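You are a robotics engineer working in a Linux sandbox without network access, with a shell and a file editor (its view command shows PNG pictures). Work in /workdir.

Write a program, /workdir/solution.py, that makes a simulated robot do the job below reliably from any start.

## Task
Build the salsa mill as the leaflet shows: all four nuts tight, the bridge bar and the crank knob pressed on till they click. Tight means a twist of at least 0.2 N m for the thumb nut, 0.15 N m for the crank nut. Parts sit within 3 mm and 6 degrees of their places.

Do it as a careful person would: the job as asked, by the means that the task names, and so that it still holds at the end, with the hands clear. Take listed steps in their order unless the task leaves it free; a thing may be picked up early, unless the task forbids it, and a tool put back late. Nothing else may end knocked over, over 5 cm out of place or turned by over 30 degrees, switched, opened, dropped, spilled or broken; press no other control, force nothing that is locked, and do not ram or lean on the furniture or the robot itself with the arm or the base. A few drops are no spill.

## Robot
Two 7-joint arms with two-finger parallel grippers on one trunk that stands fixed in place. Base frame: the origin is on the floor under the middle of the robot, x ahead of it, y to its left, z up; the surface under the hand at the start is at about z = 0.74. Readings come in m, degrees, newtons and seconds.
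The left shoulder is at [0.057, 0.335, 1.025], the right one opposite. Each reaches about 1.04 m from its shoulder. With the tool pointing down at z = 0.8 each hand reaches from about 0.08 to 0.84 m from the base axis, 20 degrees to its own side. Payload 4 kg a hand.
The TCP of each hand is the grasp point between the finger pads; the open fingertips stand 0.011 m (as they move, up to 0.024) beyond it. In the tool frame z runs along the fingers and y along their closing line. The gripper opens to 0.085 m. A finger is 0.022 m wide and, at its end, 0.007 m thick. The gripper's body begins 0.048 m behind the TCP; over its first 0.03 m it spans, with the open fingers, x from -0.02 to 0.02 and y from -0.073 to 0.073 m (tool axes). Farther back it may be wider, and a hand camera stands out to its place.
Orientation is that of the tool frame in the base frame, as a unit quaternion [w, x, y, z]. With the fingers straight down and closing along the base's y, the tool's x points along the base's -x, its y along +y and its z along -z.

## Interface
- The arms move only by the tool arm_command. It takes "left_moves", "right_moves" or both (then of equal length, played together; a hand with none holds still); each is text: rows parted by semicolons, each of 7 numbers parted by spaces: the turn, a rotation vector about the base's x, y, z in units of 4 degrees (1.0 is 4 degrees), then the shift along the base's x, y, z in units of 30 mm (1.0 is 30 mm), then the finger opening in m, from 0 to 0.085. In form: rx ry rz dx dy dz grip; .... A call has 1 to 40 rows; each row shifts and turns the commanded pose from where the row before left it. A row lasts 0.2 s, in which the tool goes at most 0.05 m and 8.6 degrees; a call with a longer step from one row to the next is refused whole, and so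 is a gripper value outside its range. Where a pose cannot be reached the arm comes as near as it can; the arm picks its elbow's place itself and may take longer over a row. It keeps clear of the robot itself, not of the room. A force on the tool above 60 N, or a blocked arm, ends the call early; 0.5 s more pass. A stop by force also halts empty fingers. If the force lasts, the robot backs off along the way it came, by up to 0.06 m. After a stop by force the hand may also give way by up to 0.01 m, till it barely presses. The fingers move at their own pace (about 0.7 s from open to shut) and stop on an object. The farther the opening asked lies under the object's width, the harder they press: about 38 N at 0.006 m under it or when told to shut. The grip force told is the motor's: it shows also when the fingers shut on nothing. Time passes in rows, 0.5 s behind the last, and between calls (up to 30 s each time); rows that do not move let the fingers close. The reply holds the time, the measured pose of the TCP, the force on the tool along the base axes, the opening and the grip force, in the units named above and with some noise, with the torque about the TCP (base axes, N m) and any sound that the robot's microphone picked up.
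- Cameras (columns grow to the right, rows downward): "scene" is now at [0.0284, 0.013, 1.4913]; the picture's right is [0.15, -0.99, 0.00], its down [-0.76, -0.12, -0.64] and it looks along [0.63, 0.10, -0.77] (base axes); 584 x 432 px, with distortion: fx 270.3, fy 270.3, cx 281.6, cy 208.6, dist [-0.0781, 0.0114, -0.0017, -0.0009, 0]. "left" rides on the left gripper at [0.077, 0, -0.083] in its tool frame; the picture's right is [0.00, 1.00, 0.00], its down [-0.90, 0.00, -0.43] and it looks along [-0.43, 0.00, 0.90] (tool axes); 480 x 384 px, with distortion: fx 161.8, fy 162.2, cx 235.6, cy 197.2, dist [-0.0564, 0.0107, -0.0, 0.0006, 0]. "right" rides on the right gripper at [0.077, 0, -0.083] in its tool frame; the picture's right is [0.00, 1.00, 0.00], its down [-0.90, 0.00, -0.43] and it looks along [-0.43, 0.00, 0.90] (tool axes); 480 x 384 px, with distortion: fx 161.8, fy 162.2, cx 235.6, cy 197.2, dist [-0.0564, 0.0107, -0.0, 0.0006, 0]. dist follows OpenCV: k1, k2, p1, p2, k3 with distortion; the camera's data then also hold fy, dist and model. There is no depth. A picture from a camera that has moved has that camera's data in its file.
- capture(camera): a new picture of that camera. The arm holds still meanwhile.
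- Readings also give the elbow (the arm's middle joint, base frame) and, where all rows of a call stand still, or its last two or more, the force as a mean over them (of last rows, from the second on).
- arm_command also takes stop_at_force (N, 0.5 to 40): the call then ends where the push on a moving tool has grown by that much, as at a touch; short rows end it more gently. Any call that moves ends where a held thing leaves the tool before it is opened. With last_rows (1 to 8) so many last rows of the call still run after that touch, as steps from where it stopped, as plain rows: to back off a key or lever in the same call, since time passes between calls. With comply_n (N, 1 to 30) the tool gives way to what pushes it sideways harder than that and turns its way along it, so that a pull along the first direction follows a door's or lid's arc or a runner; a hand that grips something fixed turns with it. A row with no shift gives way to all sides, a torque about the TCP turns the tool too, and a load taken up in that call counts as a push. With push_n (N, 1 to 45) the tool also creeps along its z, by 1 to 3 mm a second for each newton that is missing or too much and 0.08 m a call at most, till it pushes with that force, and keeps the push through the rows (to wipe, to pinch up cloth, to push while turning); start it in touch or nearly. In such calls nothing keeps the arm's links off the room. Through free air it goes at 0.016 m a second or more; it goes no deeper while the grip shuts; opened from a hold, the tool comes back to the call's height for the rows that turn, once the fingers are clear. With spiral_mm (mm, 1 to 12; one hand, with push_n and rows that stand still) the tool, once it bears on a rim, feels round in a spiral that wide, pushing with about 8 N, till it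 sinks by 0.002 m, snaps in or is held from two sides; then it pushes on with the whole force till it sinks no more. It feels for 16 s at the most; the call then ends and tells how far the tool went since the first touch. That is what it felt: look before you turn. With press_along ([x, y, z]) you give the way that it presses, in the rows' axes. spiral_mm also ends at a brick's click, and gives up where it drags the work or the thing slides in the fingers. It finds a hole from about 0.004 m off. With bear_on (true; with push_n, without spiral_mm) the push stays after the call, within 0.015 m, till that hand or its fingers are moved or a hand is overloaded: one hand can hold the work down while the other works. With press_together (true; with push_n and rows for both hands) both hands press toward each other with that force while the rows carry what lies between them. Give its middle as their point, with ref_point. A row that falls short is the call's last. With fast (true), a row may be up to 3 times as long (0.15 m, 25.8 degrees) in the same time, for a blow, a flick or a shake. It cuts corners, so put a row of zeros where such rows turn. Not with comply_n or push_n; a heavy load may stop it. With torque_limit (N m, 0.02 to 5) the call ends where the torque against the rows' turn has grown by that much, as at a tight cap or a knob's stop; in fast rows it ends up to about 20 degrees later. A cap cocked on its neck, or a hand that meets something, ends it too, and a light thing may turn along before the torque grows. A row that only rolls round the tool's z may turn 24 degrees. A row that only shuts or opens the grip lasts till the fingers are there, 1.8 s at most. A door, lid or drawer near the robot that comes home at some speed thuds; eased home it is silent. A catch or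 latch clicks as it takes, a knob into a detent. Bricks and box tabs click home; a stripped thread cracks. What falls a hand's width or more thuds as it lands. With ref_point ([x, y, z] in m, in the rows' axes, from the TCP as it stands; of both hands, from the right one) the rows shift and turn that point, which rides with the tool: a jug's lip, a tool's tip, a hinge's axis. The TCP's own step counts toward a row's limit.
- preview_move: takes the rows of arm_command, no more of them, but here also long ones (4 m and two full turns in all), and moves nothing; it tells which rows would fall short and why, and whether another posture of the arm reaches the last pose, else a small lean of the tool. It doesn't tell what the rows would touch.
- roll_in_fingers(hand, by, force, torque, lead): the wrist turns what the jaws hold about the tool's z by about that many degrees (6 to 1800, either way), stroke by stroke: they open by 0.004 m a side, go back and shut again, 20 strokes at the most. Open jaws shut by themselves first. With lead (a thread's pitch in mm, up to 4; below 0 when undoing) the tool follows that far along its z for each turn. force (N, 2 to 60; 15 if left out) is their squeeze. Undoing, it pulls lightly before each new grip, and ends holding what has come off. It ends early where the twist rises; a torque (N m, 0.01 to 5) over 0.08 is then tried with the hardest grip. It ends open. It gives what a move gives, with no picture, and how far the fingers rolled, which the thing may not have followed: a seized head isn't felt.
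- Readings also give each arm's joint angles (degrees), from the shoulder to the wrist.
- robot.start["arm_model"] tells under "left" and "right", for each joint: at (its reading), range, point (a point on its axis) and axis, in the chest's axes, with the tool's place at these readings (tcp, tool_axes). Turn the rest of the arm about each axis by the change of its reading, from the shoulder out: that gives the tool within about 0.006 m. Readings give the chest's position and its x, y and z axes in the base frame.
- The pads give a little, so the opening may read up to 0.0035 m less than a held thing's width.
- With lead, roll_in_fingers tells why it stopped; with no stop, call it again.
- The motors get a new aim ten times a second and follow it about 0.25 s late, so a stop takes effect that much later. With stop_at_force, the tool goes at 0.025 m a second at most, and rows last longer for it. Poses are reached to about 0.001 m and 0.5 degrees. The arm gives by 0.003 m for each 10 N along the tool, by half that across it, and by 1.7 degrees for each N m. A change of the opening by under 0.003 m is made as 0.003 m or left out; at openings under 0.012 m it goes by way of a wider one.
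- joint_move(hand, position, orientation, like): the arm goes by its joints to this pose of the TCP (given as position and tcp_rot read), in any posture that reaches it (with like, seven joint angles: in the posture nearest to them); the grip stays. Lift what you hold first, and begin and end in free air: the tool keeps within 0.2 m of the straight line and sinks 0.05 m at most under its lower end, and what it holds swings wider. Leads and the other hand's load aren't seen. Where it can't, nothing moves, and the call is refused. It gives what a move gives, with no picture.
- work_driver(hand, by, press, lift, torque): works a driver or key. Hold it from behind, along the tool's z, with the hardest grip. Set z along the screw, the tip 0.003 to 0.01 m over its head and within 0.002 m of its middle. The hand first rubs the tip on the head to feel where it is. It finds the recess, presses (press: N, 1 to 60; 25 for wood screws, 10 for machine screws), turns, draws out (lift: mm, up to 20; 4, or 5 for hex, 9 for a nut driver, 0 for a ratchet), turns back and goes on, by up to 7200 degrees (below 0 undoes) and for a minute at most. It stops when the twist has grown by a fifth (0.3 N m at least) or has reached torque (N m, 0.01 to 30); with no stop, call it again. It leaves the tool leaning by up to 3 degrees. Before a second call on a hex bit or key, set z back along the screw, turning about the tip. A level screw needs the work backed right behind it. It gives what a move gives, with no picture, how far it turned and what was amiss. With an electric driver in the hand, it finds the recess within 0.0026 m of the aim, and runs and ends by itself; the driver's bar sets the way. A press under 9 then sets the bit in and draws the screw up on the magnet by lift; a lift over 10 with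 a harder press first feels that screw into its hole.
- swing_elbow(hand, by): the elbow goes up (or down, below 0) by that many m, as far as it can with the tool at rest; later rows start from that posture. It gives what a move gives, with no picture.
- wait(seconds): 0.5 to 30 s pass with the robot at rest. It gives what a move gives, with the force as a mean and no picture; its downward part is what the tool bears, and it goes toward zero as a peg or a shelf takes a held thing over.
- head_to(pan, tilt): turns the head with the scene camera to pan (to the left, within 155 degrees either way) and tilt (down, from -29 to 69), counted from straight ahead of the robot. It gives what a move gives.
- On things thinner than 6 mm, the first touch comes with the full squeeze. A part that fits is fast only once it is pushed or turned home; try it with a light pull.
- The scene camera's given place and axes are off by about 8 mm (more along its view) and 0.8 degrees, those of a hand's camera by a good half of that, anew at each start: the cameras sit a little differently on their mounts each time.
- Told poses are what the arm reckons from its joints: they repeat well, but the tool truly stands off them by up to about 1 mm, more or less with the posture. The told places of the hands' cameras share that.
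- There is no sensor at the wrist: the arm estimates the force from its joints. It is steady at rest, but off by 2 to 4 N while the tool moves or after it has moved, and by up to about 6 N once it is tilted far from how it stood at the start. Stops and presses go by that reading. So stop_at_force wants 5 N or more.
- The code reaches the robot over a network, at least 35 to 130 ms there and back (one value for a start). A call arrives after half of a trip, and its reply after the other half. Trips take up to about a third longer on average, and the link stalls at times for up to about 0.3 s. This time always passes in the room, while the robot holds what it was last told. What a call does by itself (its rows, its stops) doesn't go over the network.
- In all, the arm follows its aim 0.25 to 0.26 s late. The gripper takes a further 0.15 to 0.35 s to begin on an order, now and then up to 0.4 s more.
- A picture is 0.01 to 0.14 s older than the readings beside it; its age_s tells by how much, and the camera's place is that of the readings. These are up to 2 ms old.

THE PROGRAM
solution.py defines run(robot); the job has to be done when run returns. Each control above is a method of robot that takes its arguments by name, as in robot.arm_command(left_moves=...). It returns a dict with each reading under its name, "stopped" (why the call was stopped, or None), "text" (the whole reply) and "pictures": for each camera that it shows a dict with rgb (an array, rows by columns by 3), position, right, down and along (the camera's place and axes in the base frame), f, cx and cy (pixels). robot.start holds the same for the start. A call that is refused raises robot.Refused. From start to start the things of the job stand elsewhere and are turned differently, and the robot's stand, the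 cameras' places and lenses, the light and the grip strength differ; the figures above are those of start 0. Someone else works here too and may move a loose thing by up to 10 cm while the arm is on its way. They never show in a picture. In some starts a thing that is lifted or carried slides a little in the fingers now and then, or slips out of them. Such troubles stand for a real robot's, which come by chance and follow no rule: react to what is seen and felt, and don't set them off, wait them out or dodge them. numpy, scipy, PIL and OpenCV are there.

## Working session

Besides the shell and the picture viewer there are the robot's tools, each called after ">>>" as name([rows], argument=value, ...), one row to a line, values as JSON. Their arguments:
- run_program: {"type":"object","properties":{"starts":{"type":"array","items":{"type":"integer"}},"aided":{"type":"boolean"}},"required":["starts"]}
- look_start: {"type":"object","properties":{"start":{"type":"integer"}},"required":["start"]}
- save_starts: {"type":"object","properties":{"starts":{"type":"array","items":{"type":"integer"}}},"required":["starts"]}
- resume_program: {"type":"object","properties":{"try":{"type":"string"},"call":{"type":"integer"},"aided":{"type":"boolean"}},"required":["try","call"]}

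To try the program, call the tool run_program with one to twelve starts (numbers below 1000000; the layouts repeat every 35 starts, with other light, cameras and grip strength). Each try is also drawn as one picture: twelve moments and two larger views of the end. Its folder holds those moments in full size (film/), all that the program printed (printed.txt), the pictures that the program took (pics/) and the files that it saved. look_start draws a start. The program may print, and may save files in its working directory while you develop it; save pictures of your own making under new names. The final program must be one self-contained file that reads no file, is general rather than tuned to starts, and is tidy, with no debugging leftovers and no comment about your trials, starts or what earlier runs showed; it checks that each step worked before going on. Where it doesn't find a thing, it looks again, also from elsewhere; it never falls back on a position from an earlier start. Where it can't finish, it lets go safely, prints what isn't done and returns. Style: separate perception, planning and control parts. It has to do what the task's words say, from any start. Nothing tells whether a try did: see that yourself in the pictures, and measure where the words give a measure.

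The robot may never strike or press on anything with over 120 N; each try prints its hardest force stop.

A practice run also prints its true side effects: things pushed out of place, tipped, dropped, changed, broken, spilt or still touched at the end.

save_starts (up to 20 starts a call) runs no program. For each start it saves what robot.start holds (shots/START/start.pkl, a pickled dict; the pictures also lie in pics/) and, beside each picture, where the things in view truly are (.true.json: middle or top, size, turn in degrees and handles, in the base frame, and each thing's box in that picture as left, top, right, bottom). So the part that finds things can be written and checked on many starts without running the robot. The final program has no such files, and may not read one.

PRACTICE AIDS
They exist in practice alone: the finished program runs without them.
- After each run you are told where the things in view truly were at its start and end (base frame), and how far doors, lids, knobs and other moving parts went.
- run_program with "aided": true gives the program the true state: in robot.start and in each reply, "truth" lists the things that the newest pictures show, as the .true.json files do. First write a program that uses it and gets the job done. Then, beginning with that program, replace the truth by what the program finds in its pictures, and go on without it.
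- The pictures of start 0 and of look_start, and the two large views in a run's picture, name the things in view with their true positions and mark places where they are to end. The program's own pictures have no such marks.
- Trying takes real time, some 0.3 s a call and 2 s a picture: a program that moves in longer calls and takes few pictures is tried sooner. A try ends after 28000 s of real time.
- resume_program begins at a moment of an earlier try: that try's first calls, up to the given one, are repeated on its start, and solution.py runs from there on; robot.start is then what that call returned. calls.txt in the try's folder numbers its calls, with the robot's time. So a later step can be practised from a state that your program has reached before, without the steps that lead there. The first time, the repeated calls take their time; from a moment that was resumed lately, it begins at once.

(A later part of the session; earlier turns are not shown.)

```bash
cd /workdir && cat src/r_job.py src/q_skills.py
```

```text
# ======================================================================================
# The job
# ======================================================================================

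class GiveUp(Exception):
    """A step cannot be finished."""


class Job:
    """The steps of the leaflet. Each is checked, and tried again from a fresh look if it did not work."""

    def __init__(self, robot):
        self.link, self.scene = Link(robot), Scene()
        self.hands = Skills(self.link, self.scene)
        self.planner = self.hands.planner
        self.last_seen = {}

    def persist(self, what, attempt, tries=10):
        """Repeats an attempt till it returns something."""
        for _ in range(tries):
            try:
                self.hands.empty_hands()
                result = attempt()
                if result:
                    return result
            except Setback as setback:
                print(f"While trying to {what}: {setback}.")
                note("SETBACK", setback)  #DEV
                if isinstance(setback, Dropped):
                    self.lose(setback.thing)
        raise GiveUp(what)

    # ---- knowing where things are ----

    def take_stock(self):
        views = []
        for arm in self.hands.arms:
            own = self.hands.survey(arm)
            arm.camera.mount, doubt = calibrate_mount(own)
            arm.camera.grey = table_grey(own)
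            note("mount", arm.name, mm(doubt, 2), len(own))  #DEV
            views += own
        self.scene.take_stock(views)
        return self.scene.of(BASE)

    def lose(self, thing):
        self.scene.things.remove(thing)
        self.last_seen[thing.kind] = thing.middle

    def hunt(self, kind):
        """Looks for a missing part: where it was last seen, round the mill, and then all over the table."""
        places = [self.last_seen.pop(kind)] if kind in self.last_seen else []
        for place in places:
            place = np.r_[place[:2], BOARD_Z + 0.02]
            search = self.scene.search_near(self.hands.look_at(place, 0.17, 3), place, 0.19)
            found = search.find(kind, highest=self.scene.top_near(place))
            if found:
                break
        else:
            views = [view for arm in self.hands.arms for view in self.hands.survey(arm)]
            found = Search(views, self.scene.low, self.scene.high, self.scene.things, self.scene.ruled_out).find(kind)
        if not found:
            raise Setback(f"no {kind.name} is to be seen")
        self.scene.things += found

    def inspect(self, thing, seat=None):
        """Takes a close look at a loose thing, and at the mill if that is near; loses it if it is gone."""
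        views = self.hands.look_at(thing.middle, 0.05 + 0.35 * thing.kind.shape.radius)
        if seat and seat.is_near(thing):
            if not self.scene.follow_seat(seat.host, views):
                self.hands.find_mill()
                raise Setback("the mill has moved")
            if self.scene.sits_at(thing, seat.nearest_goal(thing), views):
                return
        if not self.scene.confirm(thing, views):
            self.lose(thing)
            raise Setback(f"the {thing.kind.name} is not where it was")
        self.scene.refresh_neighbours(thing, views)

    # ---- steps ----

    def bring_base_near(self):
        """Makes one move toward having the base within easy reach; returns it once it is."""
        self.hands.find_mill()
        base = self.scene.base
        site = self.planner.mill_site(base)
        way = np.linspace(base.pose.p, base.pose.p if site is None else site, 8)
        if norm(way[-1] - way[0]) < 0.012:
            self.planner.keep_clear = [base.pose.p]
            return base
        self.planner.keep_clear = list(way)
        for thing in self.scene.loose():
            if min(norm((thing.cloud - point)[:, :2], axis=1).min() for point in way[1:]) < 0.112:
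                self.inspect(thing)
                self.hands.carry_out(self.planner.ways_aside(thing))
                return None
        self.hands.drag(base, unit(site - way[0]) * min(norm(site - way[0]), 0.07))
        return None

    def install(self, kind, seat):
        """Brings a part of this kind onto a seat, and sees it sit there."""
        def attempt():
            if not self.scene.loose(kind):
                self.hunt(kind)
            thing = min(self.scene.loose(kind), key=lambda thing: norm(thing.pose.p - seat.nearest_goal(thing).p))
            self.inspect(thing, seat)
            goal = seat.nearest_goal(thing)
            note("inspected", kind.name, mm(thing.pose.p), "off", mm(thing.pose.p - goal.p, 1), round(thing.pose.tilt, 1), round(misplacement(thing, goal), 2))  #DEV
            if misplacement(thing, goal) <= 1:
                self.scene.build_in(thing, seat.host, goal)
                return thing
            self.hands.carry_out(self.planner.next_moves(thing, seat))
            return None
        return self.persist(f"put the {kind.name} in its place", attempt, 12)

    def tighten(self, nut, seated, pitch, torque, crank=None):
        """Screws a nut down to its seated height; with a crank, the other hand keeps that from turning."""
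        hands, opening = self.hands, 2 * nut.kind.shape.cloud[:, 0].max() + 0.012
        goal = nut.host.pose.inverse() @ nut.pose
        goal = Pose([*goal.p[:2], seated * MM])

        def attempt():
            holder, hold = self.planner.crank_holds(crank)[0][1:] if crank else (None, None)
            point = (nut.host.pose @ goal).apply(UP * 7 * MM)
            arm, tool = hands.upright_hand(point, opening, nut, holder and [hands.other(holder)])
            self.scene.follow_seat(nut.host, [arm.look()])
            tool = tool.shifted((nut.pose.p - point) * [1, 1, 0])
            try:
                if holder:
                    hands.travel(holder, backed_off(hold, 0.05), 0.035)
                    hands.close_in(holder, hold)
                    holder.grip(0.012)
                tight = hands.screw_down(arm, tool, pitch, torque)
            finally:
                hands.withdraw(arm, opening)
                if holder and holder.is_at(hold, 0.03, 20):
                    hands.withdraw(holder, 0.035)
            views = hands.look_at(point, 0.05, arm=arm)
            self.scene.follow_seat(nut.host, views)
            return self.scene.nut_is_down(nut, nut.host.pose @ goal, views) and tight
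        self.persist(f"tighten the {nut.kind.name}", attempt, 4)

    def click_on(self, kind, seat, spots):
        thing, spots = self.install(kind, seat), itertools.cycle(spots)

        def attempt():
            if not thing.clicked:
                self.hands.press(thing, next(spots))
            return thing.clicked
        self.persist(f"press the {kind.name} on till it clicks", attempt, 4)
        return thing

    def align(self, crank, knob, ring):
        """Sees that the crank points along the ring, as on the leaflet, and turns it there if it does not."""
        def attempt():
            self.scene.follow_seat(crank, self.hands.look_at(crank.middle, 0.08))
            note("crank yaw", round(wrap(crank.pose.yaw - ring.pose.yaw), 1))  #DEV
            if abs(wrap(crank.pose.yaw - ring.pose.yaw)) < 3.5:
                return True
            self.hands.swing_crank(crank, knob, ring.pose.yaw)
            return False
        self.persist("turn the crank as the leaflet shows it", attempt, 5)

    def build(self):
        self.persist("find the base", self.take_stock, 2)
        base = self.persist("bring the base within reach", self.bring_base_near, 16)
        self.install(BOWL, seat_on(base, 20, 4, 3))
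        for rod in RODS:
            self.install(LEG, seat_on(base, 20, 128, 40, rod))
        ring = self.install(RING, seat_on(base, 120, 28, 15, yaws=self.planner.ring_yaws(base)))
        for rod in RODS:
            self.tighten(self.install(THUMB_NUT, seat_on(base, 135.5, 12.5, 8, rod)), 128, 1.25 * MM, 0.3)
        hopper = self.install(HOPPER, seat_on(ring, -12, 20, 2.5, yaws=(0, 180)))
        sieve = self.install(SIEVE, seat_on(hopper, 4, 16, 8))
        along = hopper.pose.yaw - sieve.pose.yaw
        rotor = self.install(ROTOR, seat_on(sieve, 3, 23, 15, yaws=(along, along + 180)))
        self.install(SPRING, seat_on(rotor, 30, 56, 30))
        self.click_on(BAR, seat_on(hopper, 60, 33, 3, yaws=(0, 180)), [(30, 0, 8), (-30, 0, 8)])
        ahead = 180 * round(wrap(ring.pose.yaw - rotor.pose.yaw) / 180)
        crank = self.install(CRANK, seat_on(rotor, 66, 20, 4, yaws=[ahead]))
        nut = self.install(CRANK_NUT, seat_on(rotor, 80, 6, 4))
        self.tighten(nut, 74, 1.0 * MM, 0.24, upright(crank.pose.p, ring.pose.yaw))
        knob = self.click_on(KNOB, seat_on(crank, 8, 24, 14, (64, 0)), [(0, 0, 44)])
        self.align(crank, knob, ring)

    def clear_away(self):
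        """Puts down what the hands hold and takes them well clear of the work."""
        for step in (self.hands.empty_hands, *(functools.partial(self.hands.park, arm) for arm in self.hands.arms)):
            try:
                step()
            except Setback as setback:
                print(f"While clearing away: {setback}.")


def run(robot):
    job = Job(robot)
    try:
        job.build()
        print("The salsa mill is built.")
    except GiveUp as step:
        print(f"Not done: could not {step}; the leaflet's later steps are left undone.")
    finally:
        job.clear_away()


# ======================================================================================
# Control: skills
# ======================================================================================

# Poses for a view of one half of the table: x, y, z, yaw, lean ahead, lean outward.
SURVEY = [(0.45, 0.45, 0.97, 65, 0, 0), (0.62, 0.45, 0.97, 130, 10, 10), (0.68, 0.28, 0.97, 175, 25, 0),
          (0.55, 0.48, 0.96, 245, 5, 20), (0.40, 0.25, 0.96, 290, -10, 5), (0.55, 0.05, 0.94, 270, 10, -15),
          (0.66, 0.03, 0.95, 180, 30, -10), (0.56, 0.12, 0.94, 100, 5, 0), (0.44, 0.0, 0.95, 40, 0, -15)]
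MOST_PRESS = 52


class Skills:
    """What the hands can do. One arm works at a time while the other waits at its side."""

    def __init__(self, link, scene):
        self.link, self.scene = link, scene
        self.arms = [Arm(link, "left"), Arm(link, "right")]
        self.planner = Planner(scene, self.arms)

    # ---- getting about ----

    def other(self, arm):
        return self.arms[arm is self.arms[0]]

    def use(self, arm):
        self.park(self.other(arm))

    def park(self, arm):
        home = Pose([0.36, 0.45 * arm.side, 1.08], tool_rotation(170 * arm.side))
        if not arm.is_at(home, 0.05, 180):
            self.travel(arm, home)

    def travel(self, arm, target, opening=None):
        """Lifts the hand, takes it over all things and lets it down to a pose; near things it goes by touch."""
        opening = arm.asked if opening is None else opening
        for _ in range(3):
            way = self.planner.path(arm, target, opening)
            rise = way[0].p[2] - arm.pose.p[2]
            if rise > 0.012 and not arm.feel(arm.pose.raised(min(rise, 0.05)), force=20):
                continue
            arm.asked = opening
            drop = way[-1].p[2] - target.p[2]
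            if not arm.move(*way, target.raised(min(drop, 0.05) if drop > 0.012 else 0)):
                self.regain_posture(arm, way[-1])
            elif drop > 0.012 and not arm.feel(target, force=15):
                break
            if arm.is_at(target, 0.008):
                return
        raise Setback(f"the {arm.name} hand did not get to where it was sent")

    def regain_posture(self, arm, target):
        """Gets an arm that fell short on its way over to the target by its joints, well above all things."""
        high = max(self.planner.room().tops[:160].max() + 0.07, arm.pose.p[2]) if not arm.is_at(target, 0.03, 15) else None
        note("regain", arm.name, high)  #DEV
        if high:
            arm.move(arm.pose.raised(min(high, 1.08) - arm.pose.p[2]))
            x, y, z, w = Rotation.from_matrix(target.R).as_quat()
            self.link.call("joint_move", hand=arm.name, position=[*target.p[:2], max(min(high, 1.08), target.p[2])],
                           orientation=[w, x, y, z])

    def close_in(self, arm, tool):
        """Advances the open hand along its axis to a pose, by touch."""
        for back in (0.02, 0.008, 0):
            if not arm.feel(backed_off(tool, back)) and not arm.is_at(backed_off(tool, back), 2.5 * MM):
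                self.withdraw(arm)
                raise Setback(f"something is in the {arm.name} hand's way")

    def withdraw(self, arm, opening=None):
        if opening is not None:
            arm.grip(opening)
        arm.feel(backed_off(arm.pose), force=20)

    # ---- looking ----

    def survey(self, arm):
        """Views of the half of the table on an arm's side."""
        self.use(arm)
        room, views = self.planner.room(), []
        for x, y, z, yaw, ahead, outward in SURVEY:
            lean = lean_toward(X_AXIS, ahead) + lean_toward(Y_AXIS * arm.side, outward)
            tool = Pose([x, 0.05 + y * arm.side, z], tool_rotation(yaw * arm.side, lean))
            tool = tool.raised(max(room.lift_needed(tool, arm.body(FULL_OPENING)), 0))
            if arm.reach.posture(tool)[0] < arm.reach.longest:
                self.travel(arm, tool, FULL_OPENING)
                views.append(arm.look())
        return views

    def look_at(self, point, distance, count=2, arm=None):
        arm = arm or self.planner.nearest_arm(point)
        self.use(arm)
        views = []
        for tool in self.planner.viewpoints(arm, point, distance, count):
            self.travel(arm, tool, None if arm.load else FULL_OPENING)
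            views.append(arm.look())
        if not views:
            raise Setback("no hand can get a view of the place")
        return views

    # ---- taking and setting down ----

    def take_hold(self, plan):
        """Looks once more from just short of the grasp, closes in and shuts the fingers."""
        arm, thing, grasp = plan.arm, plan.thing, plan.grasp
        self.travel(arm, backed_off(plan.start @ grasp.tool), plan.opening)
        self.scene.shift(thing, plan.start)
        if not self.scene.is_still_there(thing, arm.look()):
            raise Setback(f"the {thing.kind.name} is no longer where it was")
        self.planner.failed.append(plan)
        self.close_in(arm, thing.pose @ grasp.tool)
        arm.grip(0)
        if not max(grasp.width - 4.5 * MM, MM) < arm.opening < grasp.width + 3 * MM:
            self.withdraw(arm, max(plan.opening, arm.opening + 4 * MM))
            raise Setback(f"the fingers did not close on the {thing.kind.name} as planned")
        self.planner.failed.remove(plan)

    def pick(self, plan):
        arm, thing = plan.arm, plan.thing
        self.take_hold(plan)
        arm.load = Load(thing, arm.pose, plan.grasp)
        if not arm.feel(arm.pose.raised(PICK_LIFT), force=20):
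            self.planner.failed.append(plan)
            arm.feel(plan.start @ plan.grasp.tool)
            self.withdraw(arm, plan.opening)
            raise Setback(f"the {thing.kind.name} does not come away freely")
        arm.load.measure(arm.look(), self.scene.besides(thing))

    def hover(self, arm, seat):
        """Brings a load over its seat and looks at both; returns the pose that the load is to have."""
        load, room = arm.load, self.planner.room(arm.load.thing)
        for _ in range(4):
            ways = itertools.chain(*(self.planner.transfers(load.thing, seat, squeeze, room, (arm, load.grasp))
                                     for squeeze in SQUEEZES))
            plan = next(ways, None)
            if plan is None:
                raise Setback(f"the {load.thing.kind.name} cannot be set down the way it lies in the fingers")
            self.travel(arm, plan.key_poses()[3])
            view = arm.look()
            if not load.measure(view, self.scene.besides(load.thing)) and seat.host:
                continue
            if seat.host and not self.scene.follow_seat(seat.host, [view]):
                self.find_mill(arm)
                continue
            goal = seat.goal(plan.offset)
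            if arm.is_at((goal @ load.grasp.tool).raised(seat.engage + HOVER), 0.01, 6):
                return goal
        raise Setback(f"the {load.thing.kind.name} does not keep still in the fingers")

    def lower(self, arm, seat, goal):
        """Lets a load down onto its seat by touch; tells whether it went deep enough."""
        tool = goal @ arm.load.grasp.tool
        for height in (0.011, 0.004):
            arm.feel(tool.raised(seat.engage + height))
        touched = not arm.feel(tool.raised(seat.engage + 2 * MM), tool.raised(-2.5 * MM), force=10, step=4 * MM)
        note("lowered", touched, mm(arm.pose.p - tool.p, 1))  #DEV
        if touched and seat.host and arm.pose.p[2] - tool.p[2] > seat.slack:
            arm.search_hole(3 * MM)
            note("spiral", mm(arm.pose.p - tool.p, 1))  #DEV
        return not seat.host or arm.pose.p[2] - tool.p[2] <= seat.slack

    def set_down(self, arm, seat):
        thing = arm.load.thing
        for _ in range(3):
            clicks = self.link.clicks
            goal = self.hover(arm, seat)
            if self.lower(arm, seat, goal):
                arm.load.measure(arm.look(), self.scene.besides(thing))
                note("before release", mm(thing.pose.p - goal.p, 1), round(turn_between(thing.pose, goal), 1))  #DEV
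                if not seat.host or seat.would_take(thing, goal):
                    self.withdraw(arm, release_opening(arm.opening))
                    thing.pose, thing.clicked = goal, self.link.clicks > clicks
                    return
        raise Setback(f"the {thing.kind.name} does not go onto its seat")

    def carry_out(self, plans):
        """Makes the first of these moves that the robot itself finds to be within its reach."""
        for plan in itertools.islice(plans, 12):
            self.use(plan.arm)
            note("plan", plan.thing.kind.name, plan.arm.name, "seat" if plan.seat.host else "aside", round(plan.cost, 1), "lean", [round(angle_between(p.axis, -UP)) for p in plan.key_poses()[1::3]], "open", mm(plan.opening))  #DEV
            if plan.arm.can_follow(plan.key_poses()):
                self.pick(plan)
                self.set_down(plan.arm, plan.seat)
                return plan
            self.planner.failed.append(plan)
        raise Setback("no grasp is within reach")

    def empty_hands(self):
        """Puts whatever the hands hold on free ground."""
        for arm in self.arms:
            if arm.load:
                thing = arm.load.thing
                plan = next(self.planner.ways_aside(thing, (arm, arm.load.grasp)), None)
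                self.set_down(arm, plan.seat if plan else self.planner.spare_seat(thing, thing.pose.R[2]))

    def find_mill(self, arm=None):
        if not self.scene.find_mill(self.look_at(self.scene.base.pose.p + UP * 0.04, 0.14, 3, arm)):
            raise Setback("the base is not to be seen")

    # ---- work on the mill ----

    def drag(self, base, shift):
        """Slides the base over the table by the rod that leads the way."""
        seat = Seat(None, [base.pose.shifted(shift)])
        ways = self.planner.transfers(base, seat)
        plan = next((way for way in ways if base.pose.R @ way.grasp.pinched @ unit(shift) > 0.035), None)
        if plan is None:
            raise Setback("no rod of the base is within reach")
        self.use(plan.arm)
        note("drag", plan.arm.name, round(plan.cost, 1), mm(shift))  #DEV
        self.take_hold(plan)
        before = plan.arm.pose
        plan.arm.feel(before.shifted(shift), force=25)
        self.scene.shift(base, base.pose.shifted((plan.arm.pose.p - before.p) * [1, 1, 0]))
        self.withdraw(plan.arm, 0.03)

    def upright_hand(self, point, opening, own, arms=None, yaws=None):
        """Brings a hand upright over a point; returns its arm and the pose that has its fingertips there."""
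        for _, arm, tool in self.planner.upright_tools(point, opening, own, arms, yaws)[:6]:
            self.use(arm)
            if arm.can_follow([backed_off(tool), tool]):
                self.travel(arm, backed_off(tool), opening)
                return arm, tool
        raise Setback(f"no hand can reach the {own.kind.name} from above")

    def press(self, thing, spot):
        """Presses on a spot of a thing with the shut fingertips, ever harder till it clicks."""
        arm, tool = self.upright_hand(thing.pose.apply(np.array(spot) * MM), 0, thing)
        clicks = self.link.clicks
        arm.feel(tool.raised(0.015))
        unloaded = arm.force[2]
        arm.feel(tool.raised(-6 * MM), force=10, step=3 * MM)
        for _ in range(20):
            if self.link.clicks > clicks or arm.force[2] - unloaded > MOST_PRESS or arm.pose.p[2] < tool.p[2] - 0.01:
                break
            arm.move(arm.pose.raised(-1.5 * MM))
        thing.clicked = self.link.clicks > clicks
        arm.move(arm.pose.raised(0.05), step=0.015)

    def swing_crank(self, crank, knob, yaw):
        """Turns the crank toward a yaw by closing the fingers loosely round its knob."""
        goal = upright(crank.pose.p, crank.pose.yaw + np.clip(wrap(yaw - crank.pose.yaw), -12, 12))
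        arm, tool = self.upright_hand(goal.apply(np.array([64, 0, 34]) * MM), 0.07, knob, yaws=(goal.yaw, goal.yaw + 180))
        self.close_in(arm, tool)
        arm.grip(0.029)
        self.scene.shift(crank, crank.pose.turned(turn(UP, goal.yaw - crank.pose.yaw)))
        self.withdraw(arm, 0.05)

    def screw_down(self, arm, tool, pitch, torque):
        """Turns the nut at this pose of the hand till it is tight; tells whether it is."""
        self.close_in(arm, tool)
        stops = 0
        for _ in range(8):
            rolled, reason = arm.twist(720, pitch, torque)
            stops = stops + 1 if "rose to the torque" in reason else 0
            if stops and rolled < 90 or "nothing" in reason:
                break
            arm.feel(tool)
        return stops > 0
```

```bash
cd /workdir && cat src/h_scene.py src/p_arm.py
```

```text
# ======================================================================================
# Perception: the scene
# ======================================================================================

class Load:
    """A thing between the fingers: its pose in the tool's frame, and the point of it that they pinch."""

    def __init__(self, thing, tool, grasp):
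        hold = tool.inverse() @ thing.pose
        self.hold = hold.shifted(-Y_AXIS * hold.apply(grasp.pinched)[1])
        self.thing, self.width, self.pinched = thing, grasp.width, grasp.pinched

    @property
    def grasp(self):
        return Grasp(self.hold.inverse(), self.pinched, self.width)

    def measure(self, view, known):
        """Finds the thing in the hand, where it may have slid or swung; tells whether it is there."""
        shape, pose = self.thing.kind.shape, view.tool @ self.hold
        closing, others = view.tool.R[:, 1], blockers(Thing(self.thing.kind, pose), known)
        axes = upright((0, 0, 0), azimuth(closing) - 90).R
        prior = looseness((0.6 * MM, 0.7 * MM), 2.5 * MM, (2.5, 5), 2.5, axes)

        def fit(slide, swing):
            seed = pose.turned(turn(closing, swing), pose.apply(self.pinched)).raised(-slide * MM)
            found, score = refine(shape, seed, [view], prior, others, (2.5, 1.5, 1, 0.6), self.pinched)
            return score - 0.04 * bool(slide or swing) - 0.001 * (abs(slide) + abs(swing)), found

        fits = [fit(slide, 0) for slide in (0, -5, 5, 10, 16, 23)]
        if max(score for score, _ in fits) < 0.55:
            fits += [fit(slide, swing) for slide in (0, 7, 15) for swing in (-45, -28, -13, 13, 28, 45)]
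        score, found = max(fits, key=lambda fit: fit[0])
        note("in hand", self.thing.kind.name, round(score, 2), len(fits), mm(found.apply(self.pinched) - pose.apply(self.pinched), 1), np.degrees(rotvec_of(found.R @ pose.R.T) @ axes).round(1))  #DEV
        if score < 0.3:
            return False
        self.hold, self.thing.pose = view.tool.inverse() @ found, found
        return True


class Scene:
    """What is known of the table and the things on it."""

    def __init__(self):
        self.things, self.ruled_out = [], []
        self.low, self.high = np.array([0.24, -0.74, TABLE_Z]), np.array([1.0, 0.82, TABLE_Z + 0.128])

    def of(self, kind):
        return [thing for thing in self.things if thing.kind is kind]

    def loose(self, kind=None):
        return [thing for thing in self.things if thing.kind in PARTS and thing.kind is not BASE
                and thing.host is None and kind in (None, thing.kind)]

    def carried_by(self, thing):
        """A thing and all that is built onto it."""
        return [thing] + [part for other in self.things if other.host is thing for part in self.carried_by(other)]

    def besides(self, thing):
        left_out = self.carried_by(thing)
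        return [other for other in self.things if other not in left_out]

    def shift(self, thing, pose):
        change = pose @ thing.pose.inverse()
        for part in self.carried_by(thing):
            part.pose = change @ part.pose

    def take_stock(self, views):
        """Finds the table's edges, the leaflet, the boards and the parts in views of the whole table."""
        search = Search(views, self.low, self.high)
        self.low[0], self.low[1], self.high[1] = search.layers.table_bounds()
        search.low, search.high = self.low + [0.2, 0, 0], self.high
        for pose in search.guesses(LEAFLET, [UP], TABLE_Z, 1, range(-30, 31, 3)):
            pose, _ = refine(LEAFLET.shape, pose, views, looseness(0.01, 0.5 * MM, 0.3, 3), blurs=(3, 2, 1))
            search.known.append(Thing(LEAFLET, pose))
        search.low, expected = self.low, {}
        for kind in PARTS:
            found = search.find(kind, kind.count, expected.get(kind, ()))
            board = self.board_under(found[0], views, search.known) if found and kind in BOARDS else None
            if board:
                search.known.append(board)
                expected.update({stored: [board.pose @ Pose(np.array(place) * MM) for place in places]
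                                 for stored, places in STORED_BESIDE[kind].items()})
        self.things = search.known

    @staticmethod
    def board_under(part, views, known):
        """The board on whose blocks the ring or the bar lies; it also tells which way round the part is."""
        kind, fits = BOARDS[part.kind], []
        for yaw in range(0, 360, 120 if part.kind is RING else 180):
            board = Thing(kind, upright([*part.pose.p[:2], BOARD_Z + 0.012], part.pose.yaw + yaw))
            board.pose, board.score = refine(kind.shape, board.pose, best_views(board, views, 6),
                                             looseness(4 * MM, 0.1 * MM, 0.02, 2), blockers(board, known), (3, 2, 1))
            fits.append((board.score, yaw, board))
        score, yaw, board = max(fits)
        note("board", part.kind.name, round(score, 2), yaw, mm(board.pose.p), round(board.pose.yaw))  #DEV
        if score < 0.25:
            return None
        part.pose = part.pose @ upright((0, 0, 0), yaw)
        return board

    def search_near(self, views, point, distance, without=None):
        """A search round a point; by the mill it also covers what may lie on the mill."""
        low, high = np.maximum(point - distance, self.low), np.minimum(point + distance, self.high)
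        low[2], high[2] = TABLE_Z, TABLE_Z + 0.3
        return Search(views, low, np.maximum(high, low + 0.04), self.besides(without), self.ruled_out)

    def top_near(self, point):
        """The highest level that something near a point may have come to rest on."""
        tops = [part.cloud[:, 2].max() for base in self.of(BASE) if norm((base.pose.p - point)[:2]) < 0.25
                for part in self.carried_by(base)]
        return max(tops + [BOARD_Z + 0.025])

    def confirm(self, thing, views):
        """Finds a loose thing again in close views, at or near its place; tells whether it is there."""
        search = self.search_near(views, thing.middle, 0.11 + thing.kind.shape.radius, thing)
        highest = max(thing.cloud[:, 2].min() + 0.01, BOARD_Z + 0.014)
        found = search.find(thing.kind, expected=[thing.pose], highest=highest)
        if found:
            pose = found[0].pose
            if thing.kind.period:
                turns = np.arange(0, 360, thing.kind.period)
                pose = min((pose @ upright((0, 0, 0), yaw) for yaw in turns), key=lambda p: turn_between(p, thing.pose))
            self.shift(thing, pose)
        return bool(found)

    def is_still_there(self, thing, view):
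        """Checks a thing's pose in one more view, and sharpens it."""
        pose, score = refine(thing.kind.shape, thing.pose, [view], looseness(2 * MM, 0.7 * MM, 1, 2),
                             blockers(thing, self.besides(thing)))
        note("still there", thing.kind.name, round(score, 2), mm(pose.p - thing.pose.p, 1), round(turn_between(pose, thing.pose), 1))  #DEV
        if score < 0.38 or norm(pose.apply(thing.kind.shape.middle) - thing.middle) > 4 * MM:
            return False
        self.shift(thing, pose)
        return True

    def sits_at(self, thing, goal, views):
        """Whether a thing shows at a goal better than it does caught somewhere above it."""
        shape, others = thing.kind.shape, blockers(thing, self.besides(thing))
        pose, score = refine(shape, goal, views, looseness(1.5 * MM, 1.5 * MM, 2, 3), others, (2.5, 1.5, 1, 0.6))
        rivals = [refine(shape, goal.raised(rise * MM), views, looseness(2 * MM, 4 * MM, 8, 8), others, (3, 2, 1, 0.6))
                  for rise in (5, 12, 22)]
        note("sits", thing.kind.name, round(score, 2), mm(pose.p - goal.p, 1), round(turn_between(pose, goal), 1), [(round(s, 2), mm(p.p - goal.p)) for p, s in rivals])  #DEV
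        if score < max(0.35, *(rival - 0.05 for _, rival in rivals)):
            return False
        thing.pose = pose
        return True

    def nut_is_down(self, nut, goal, views):
        """Measures how high a nut stands on its thread; tells whether it is down at its goal."""
        fits = [refine(nut.kind.shape, goal.raised(rise * MM), views, looseness(1 * MM, 2 * MM, 1, 1),
                       blockers(nut, self.besides(nut))) for rise in (0, 3, 6)]
        nut.pose, score = max(fits, key=lambda fit: fit[1])
        note("nut", round(score, 2), mm(nut.pose.p - goal.p, 1))  #DEV
        return score > 0.35 and nut.pose.p[2] - goal.p[2] < 2 * MM

    def refresh_neighbours(self, thing, views):
        """Sharpens the poses of the loose things next to one, as far as the views show them well."""
        for other in self.loose():
            if other is not thing and other.near(thing, 0.05):
                fit = fit_thing(other.kind, other.pose, views, self.besides(other))
                if fit.score > 0.6:
                    other.pose = fit.pose

    @property
    def base(self):
        return self.of(BASE)[0]

    def mill_shape(self):
        return Assembly([(part.kind.shape, part.pose) for part in self.carried_by(self.base)])

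    def follow_mill(self, views, seed=None):
        """Fits the mill as a whole, standing on the table; tells whether it is about where it was thought to be."""
        base = self.base
        seed = seed or upright([*base.pose.p[:2], TABLE_Z], base.pose.yaw)
        others = [(thing.kind.shape, thing.pose) for thing in self.loose() if thing.near(base, 0.15)]
        pose, score = refine(self.mill_shape(), seed, views, looseness(3 * MM, 0.5 * MM, 0.001, 2), others, (3, 2, 1, 0.6))
        note("  mill", round(score, 2), mm(pose.p - base.pose.p, 1), round(wrap(pose.yaw - base.pose.yaw), 1), mm(pose.p, 1))  #DEV
        if score > 0.45:
            self.shift(base, pose)
        return score > 0.45

    def find_mill(self, views):
        """Finds the mill again after it has been shifted and turned."""
        base, shape = self.base, self.mill_shape()
        search = self.search_near(views, base.middle, 0.23, base)
        places = [base.pose] + search.guesses(BASE, [UP], TABLE_Z + 2 * MM, 2)
        seeds = [upright([*place.p[:2], TABLE_Z], base.pose.yaw + yaw) for place in places for yaw in range(-60, 60, 4)]
        return self.follow_mill(views, max(seeds, key=lambda seed: backing(shape, seed, views[:2], ())))

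    def follow_part(self, part, views):
        """Fits a part of the mill within the play that its seat leaves it."""
        tilt, yaw = {ROTOR: (0.01, 4), CRANK: (2, 4)}.get(part.kind, (0.01, 0.5))
        pose, score = refine(part.kind.shape, part.pose, views, looseness(0.6 * MM, 0.01 * MM, tilt, yaw),
                             blockers(part, self.things), (2.5, 1.5, 1, 0.6), pivot=np.zeros(3))
        note("  part", part.kind.name, round(score, 2), mm(pose.p - part.pose.p, 1), round(wrap(pose.yaw - part.pose.yaw), 1), round(pose.tilt, 1))  #DEV
        if score > 0.5 and norm(pose.p - part.pose.p) < 3 * MM:
            self.shift(part, pose)

    def follow_seat(self, host, views):
        """Fits the mill, and then those of its parts that may have moved on it under or beside a host."""
        if not self.follow_mill(views):
            return False
        for part in self.carried_by(self.base):
            if part.kind in (ROTOR, CRANK) or part is host and part.kind in (HOPPER, SIEVE):
                self.follow_part(part, views)
        return True

    def build_in(self, thing, host, goal):
        """Notes that a thing sits on a host: where it was seen, but at the goal's height and as upright."""
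        seen = min(alike_poses(thing), key=lambda pose: pose.tilt)
        thing.pose, thing.host = seen.turned(shortest_turn(seen.axis, goal.axis)).raised(goal.p[2] - seen.p[2]), host


# ======================================================================================
# Control: one arm
# ======================================================================================

class Setback(Exception):
    """A step did not go as planned; the job may look again and retry."""


class Dropped(Setback):
    """A thing has slipped out of the fingers."""

    def __init__(self, thing):
        super().__init__(f"the {thing.kind.name} slipped out of the fingers")
        self.thing = thing


class Link:
    """The connection to the robot; keeps its latest readings and counts the clicks that it has heard."""

    def __init__(self, robot):
        self.robot, self.readings, self.clicks = robot, robot.start, 0

    def call(self, name, **arguments):
        try:
            reply = getattr(self.robot, name)(**arguments)
        except self.robot.Refused as refusal:
            raise Setback(f"{name} was refused: {refusal}") from refusal
        if "left_position" in reply:
            self.readings = reply
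        sounds = [line for line in reply.get("text", "").splitlines() if line.startswith("heard")]
        self.clicks += any("snap" in line or "click" in line for line in sounds)
        return reply


class Arm:
    """One arm with its gripper and camera. Each move starts from the measured pose, and so makes up for the last."""

    MOST_ROWS = 40

    def __init__(self, link, name):
        self.link, self.name, self.side = link, name, 1 if name == "left" else -1
        start = link.robot.start
        self.reach = Reach(start["arm_model"][name], Pose(start["chest position"], np.array(start["chest axes"]).T))
        self.camera, self.load = Camera(), None
        self.asked = min(self.opening, FULL_OPENING)

    def reading(self, key):
        return self.link.readings[f"{self.name}_{key}"]

    @property
    def pose(self):
        w, x, y, z = self.reading("tcp_rot")
        return Pose(self.reading("position"), Rotation.from_quat([x, y, z, w]).as_matrix())

    @property
    def opening(self):
        return self.reading("gripper_width")

    @property
    def force(self):
        return np.array(self.reading("wrist_force"))

    @property
    def roll(self):
        return self.reading("joint angles")[6] * self.reach.roll_sense

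    def is_at(self, pose, distance=4 * MM, angle=3):
        return norm(self.pose.p - pose.p) < distance and turn_between(self.pose, pose) < angle

    def body(self, opening):
        """Points on the hand, as it is and at another opening, and on its load, in the tool's frame."""
        parts = [hand_at(width).skin[::3] for width in (self.opening, self.opening if self.load else opening)]
        return np.vstack(parts + ([self.load.hold.apply(self.load.thing.kind.shape.cloud[::3])] if self.load else []))

    def rows(self, poses):
        rows = []
        for before, after in zip(poses, poses[1:]):
            numbers = [*np.degrees(rotvec_of(after.R @ before.R.T)) / 4, *(after.p - before.p) / 0.03, self.asked]
            rows.append(" ".join(f"{number:.5f}" for number in numbers))
        return {f"{self.name}_moves": "; ".join(rows)}

    def play(self, poses, **options):
        """Runs through dense poses; tells whether they ran to their end."""
        poses = [self.pose, *poses]
        for first in range(0, len(poses) - 1, self.MOST_ROWS):
            reply = self.link.call("arm_command", **self.rows(poses[first:first + self.MOST_ROWS + 1]), **options)
            if self.load:
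                load = self.load
                load.thing.pose = self.pose @ load.hold
                if "left the tool" in reply["text"] or self.opening < MM:
                    self.load = None
                    raise Dropped(load.thing)
            if reply["stopped"] or "out of reach" in reply["text"]:
                return False
        return True

    def move(self, *waypoints, step=0.04, **options):
        poses = self.reach.route(self.pose, self.roll, waypoints, step, 7.5)
        return self.play(poses + poses[-1:], **options)

    def feel(self, *waypoints, force=12, step=5 * MM):
        """A slow move that ends at a touch; tells whether it ran to its end."""
        return self.move(*waypoints, step=step, stop_at_force=force)

    def can_follow(self, waypoints):
        poses = self.reach.route(self.pose, self.roll, waypoints, 0.15, 40)
        try:
            return "every row is in reach" in self.link.call("preview_move", **self.rows([self.pose, *poses]))["text"]
        except Setback:
            return True

    def grip(self, opening):
        if opening:
            self.load = None
        self.asked = float(np.clip(opening, 0, FULL_OPENING))
        self.play([self.pose])

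    def search_hole(self, radius):
        """Bears down lightly and feels round in a spiral till the load sinks."""
        self.play([self.pose] * 3, push_n=10, spiral_mm=radius / MM, press_along=[0, 0, -1])

    def twist(self, angle, pitch, torque):
        """Turns what lies between the jaws; returns by how much, and why it stopped if it did."""
        reply = self.link.call("roll_in_fingers", hand=self.name, by=angle, lead=np.copysign(pitch / MM, angle),
                               torque=torque)
        self.asked = float(np.clip(self.opening, 0, FULL_OPENING))
        return reply.get("fingers rolled", 0), reply["stopped"] or ""

    def look(self):
        self.link.call("wait", seconds=0.5)
        picture = self.link.call("capture", camera=self.name)["pictures"][self.name]
        return View(picture, self.camera, self.reading("position"), self.opening)
```

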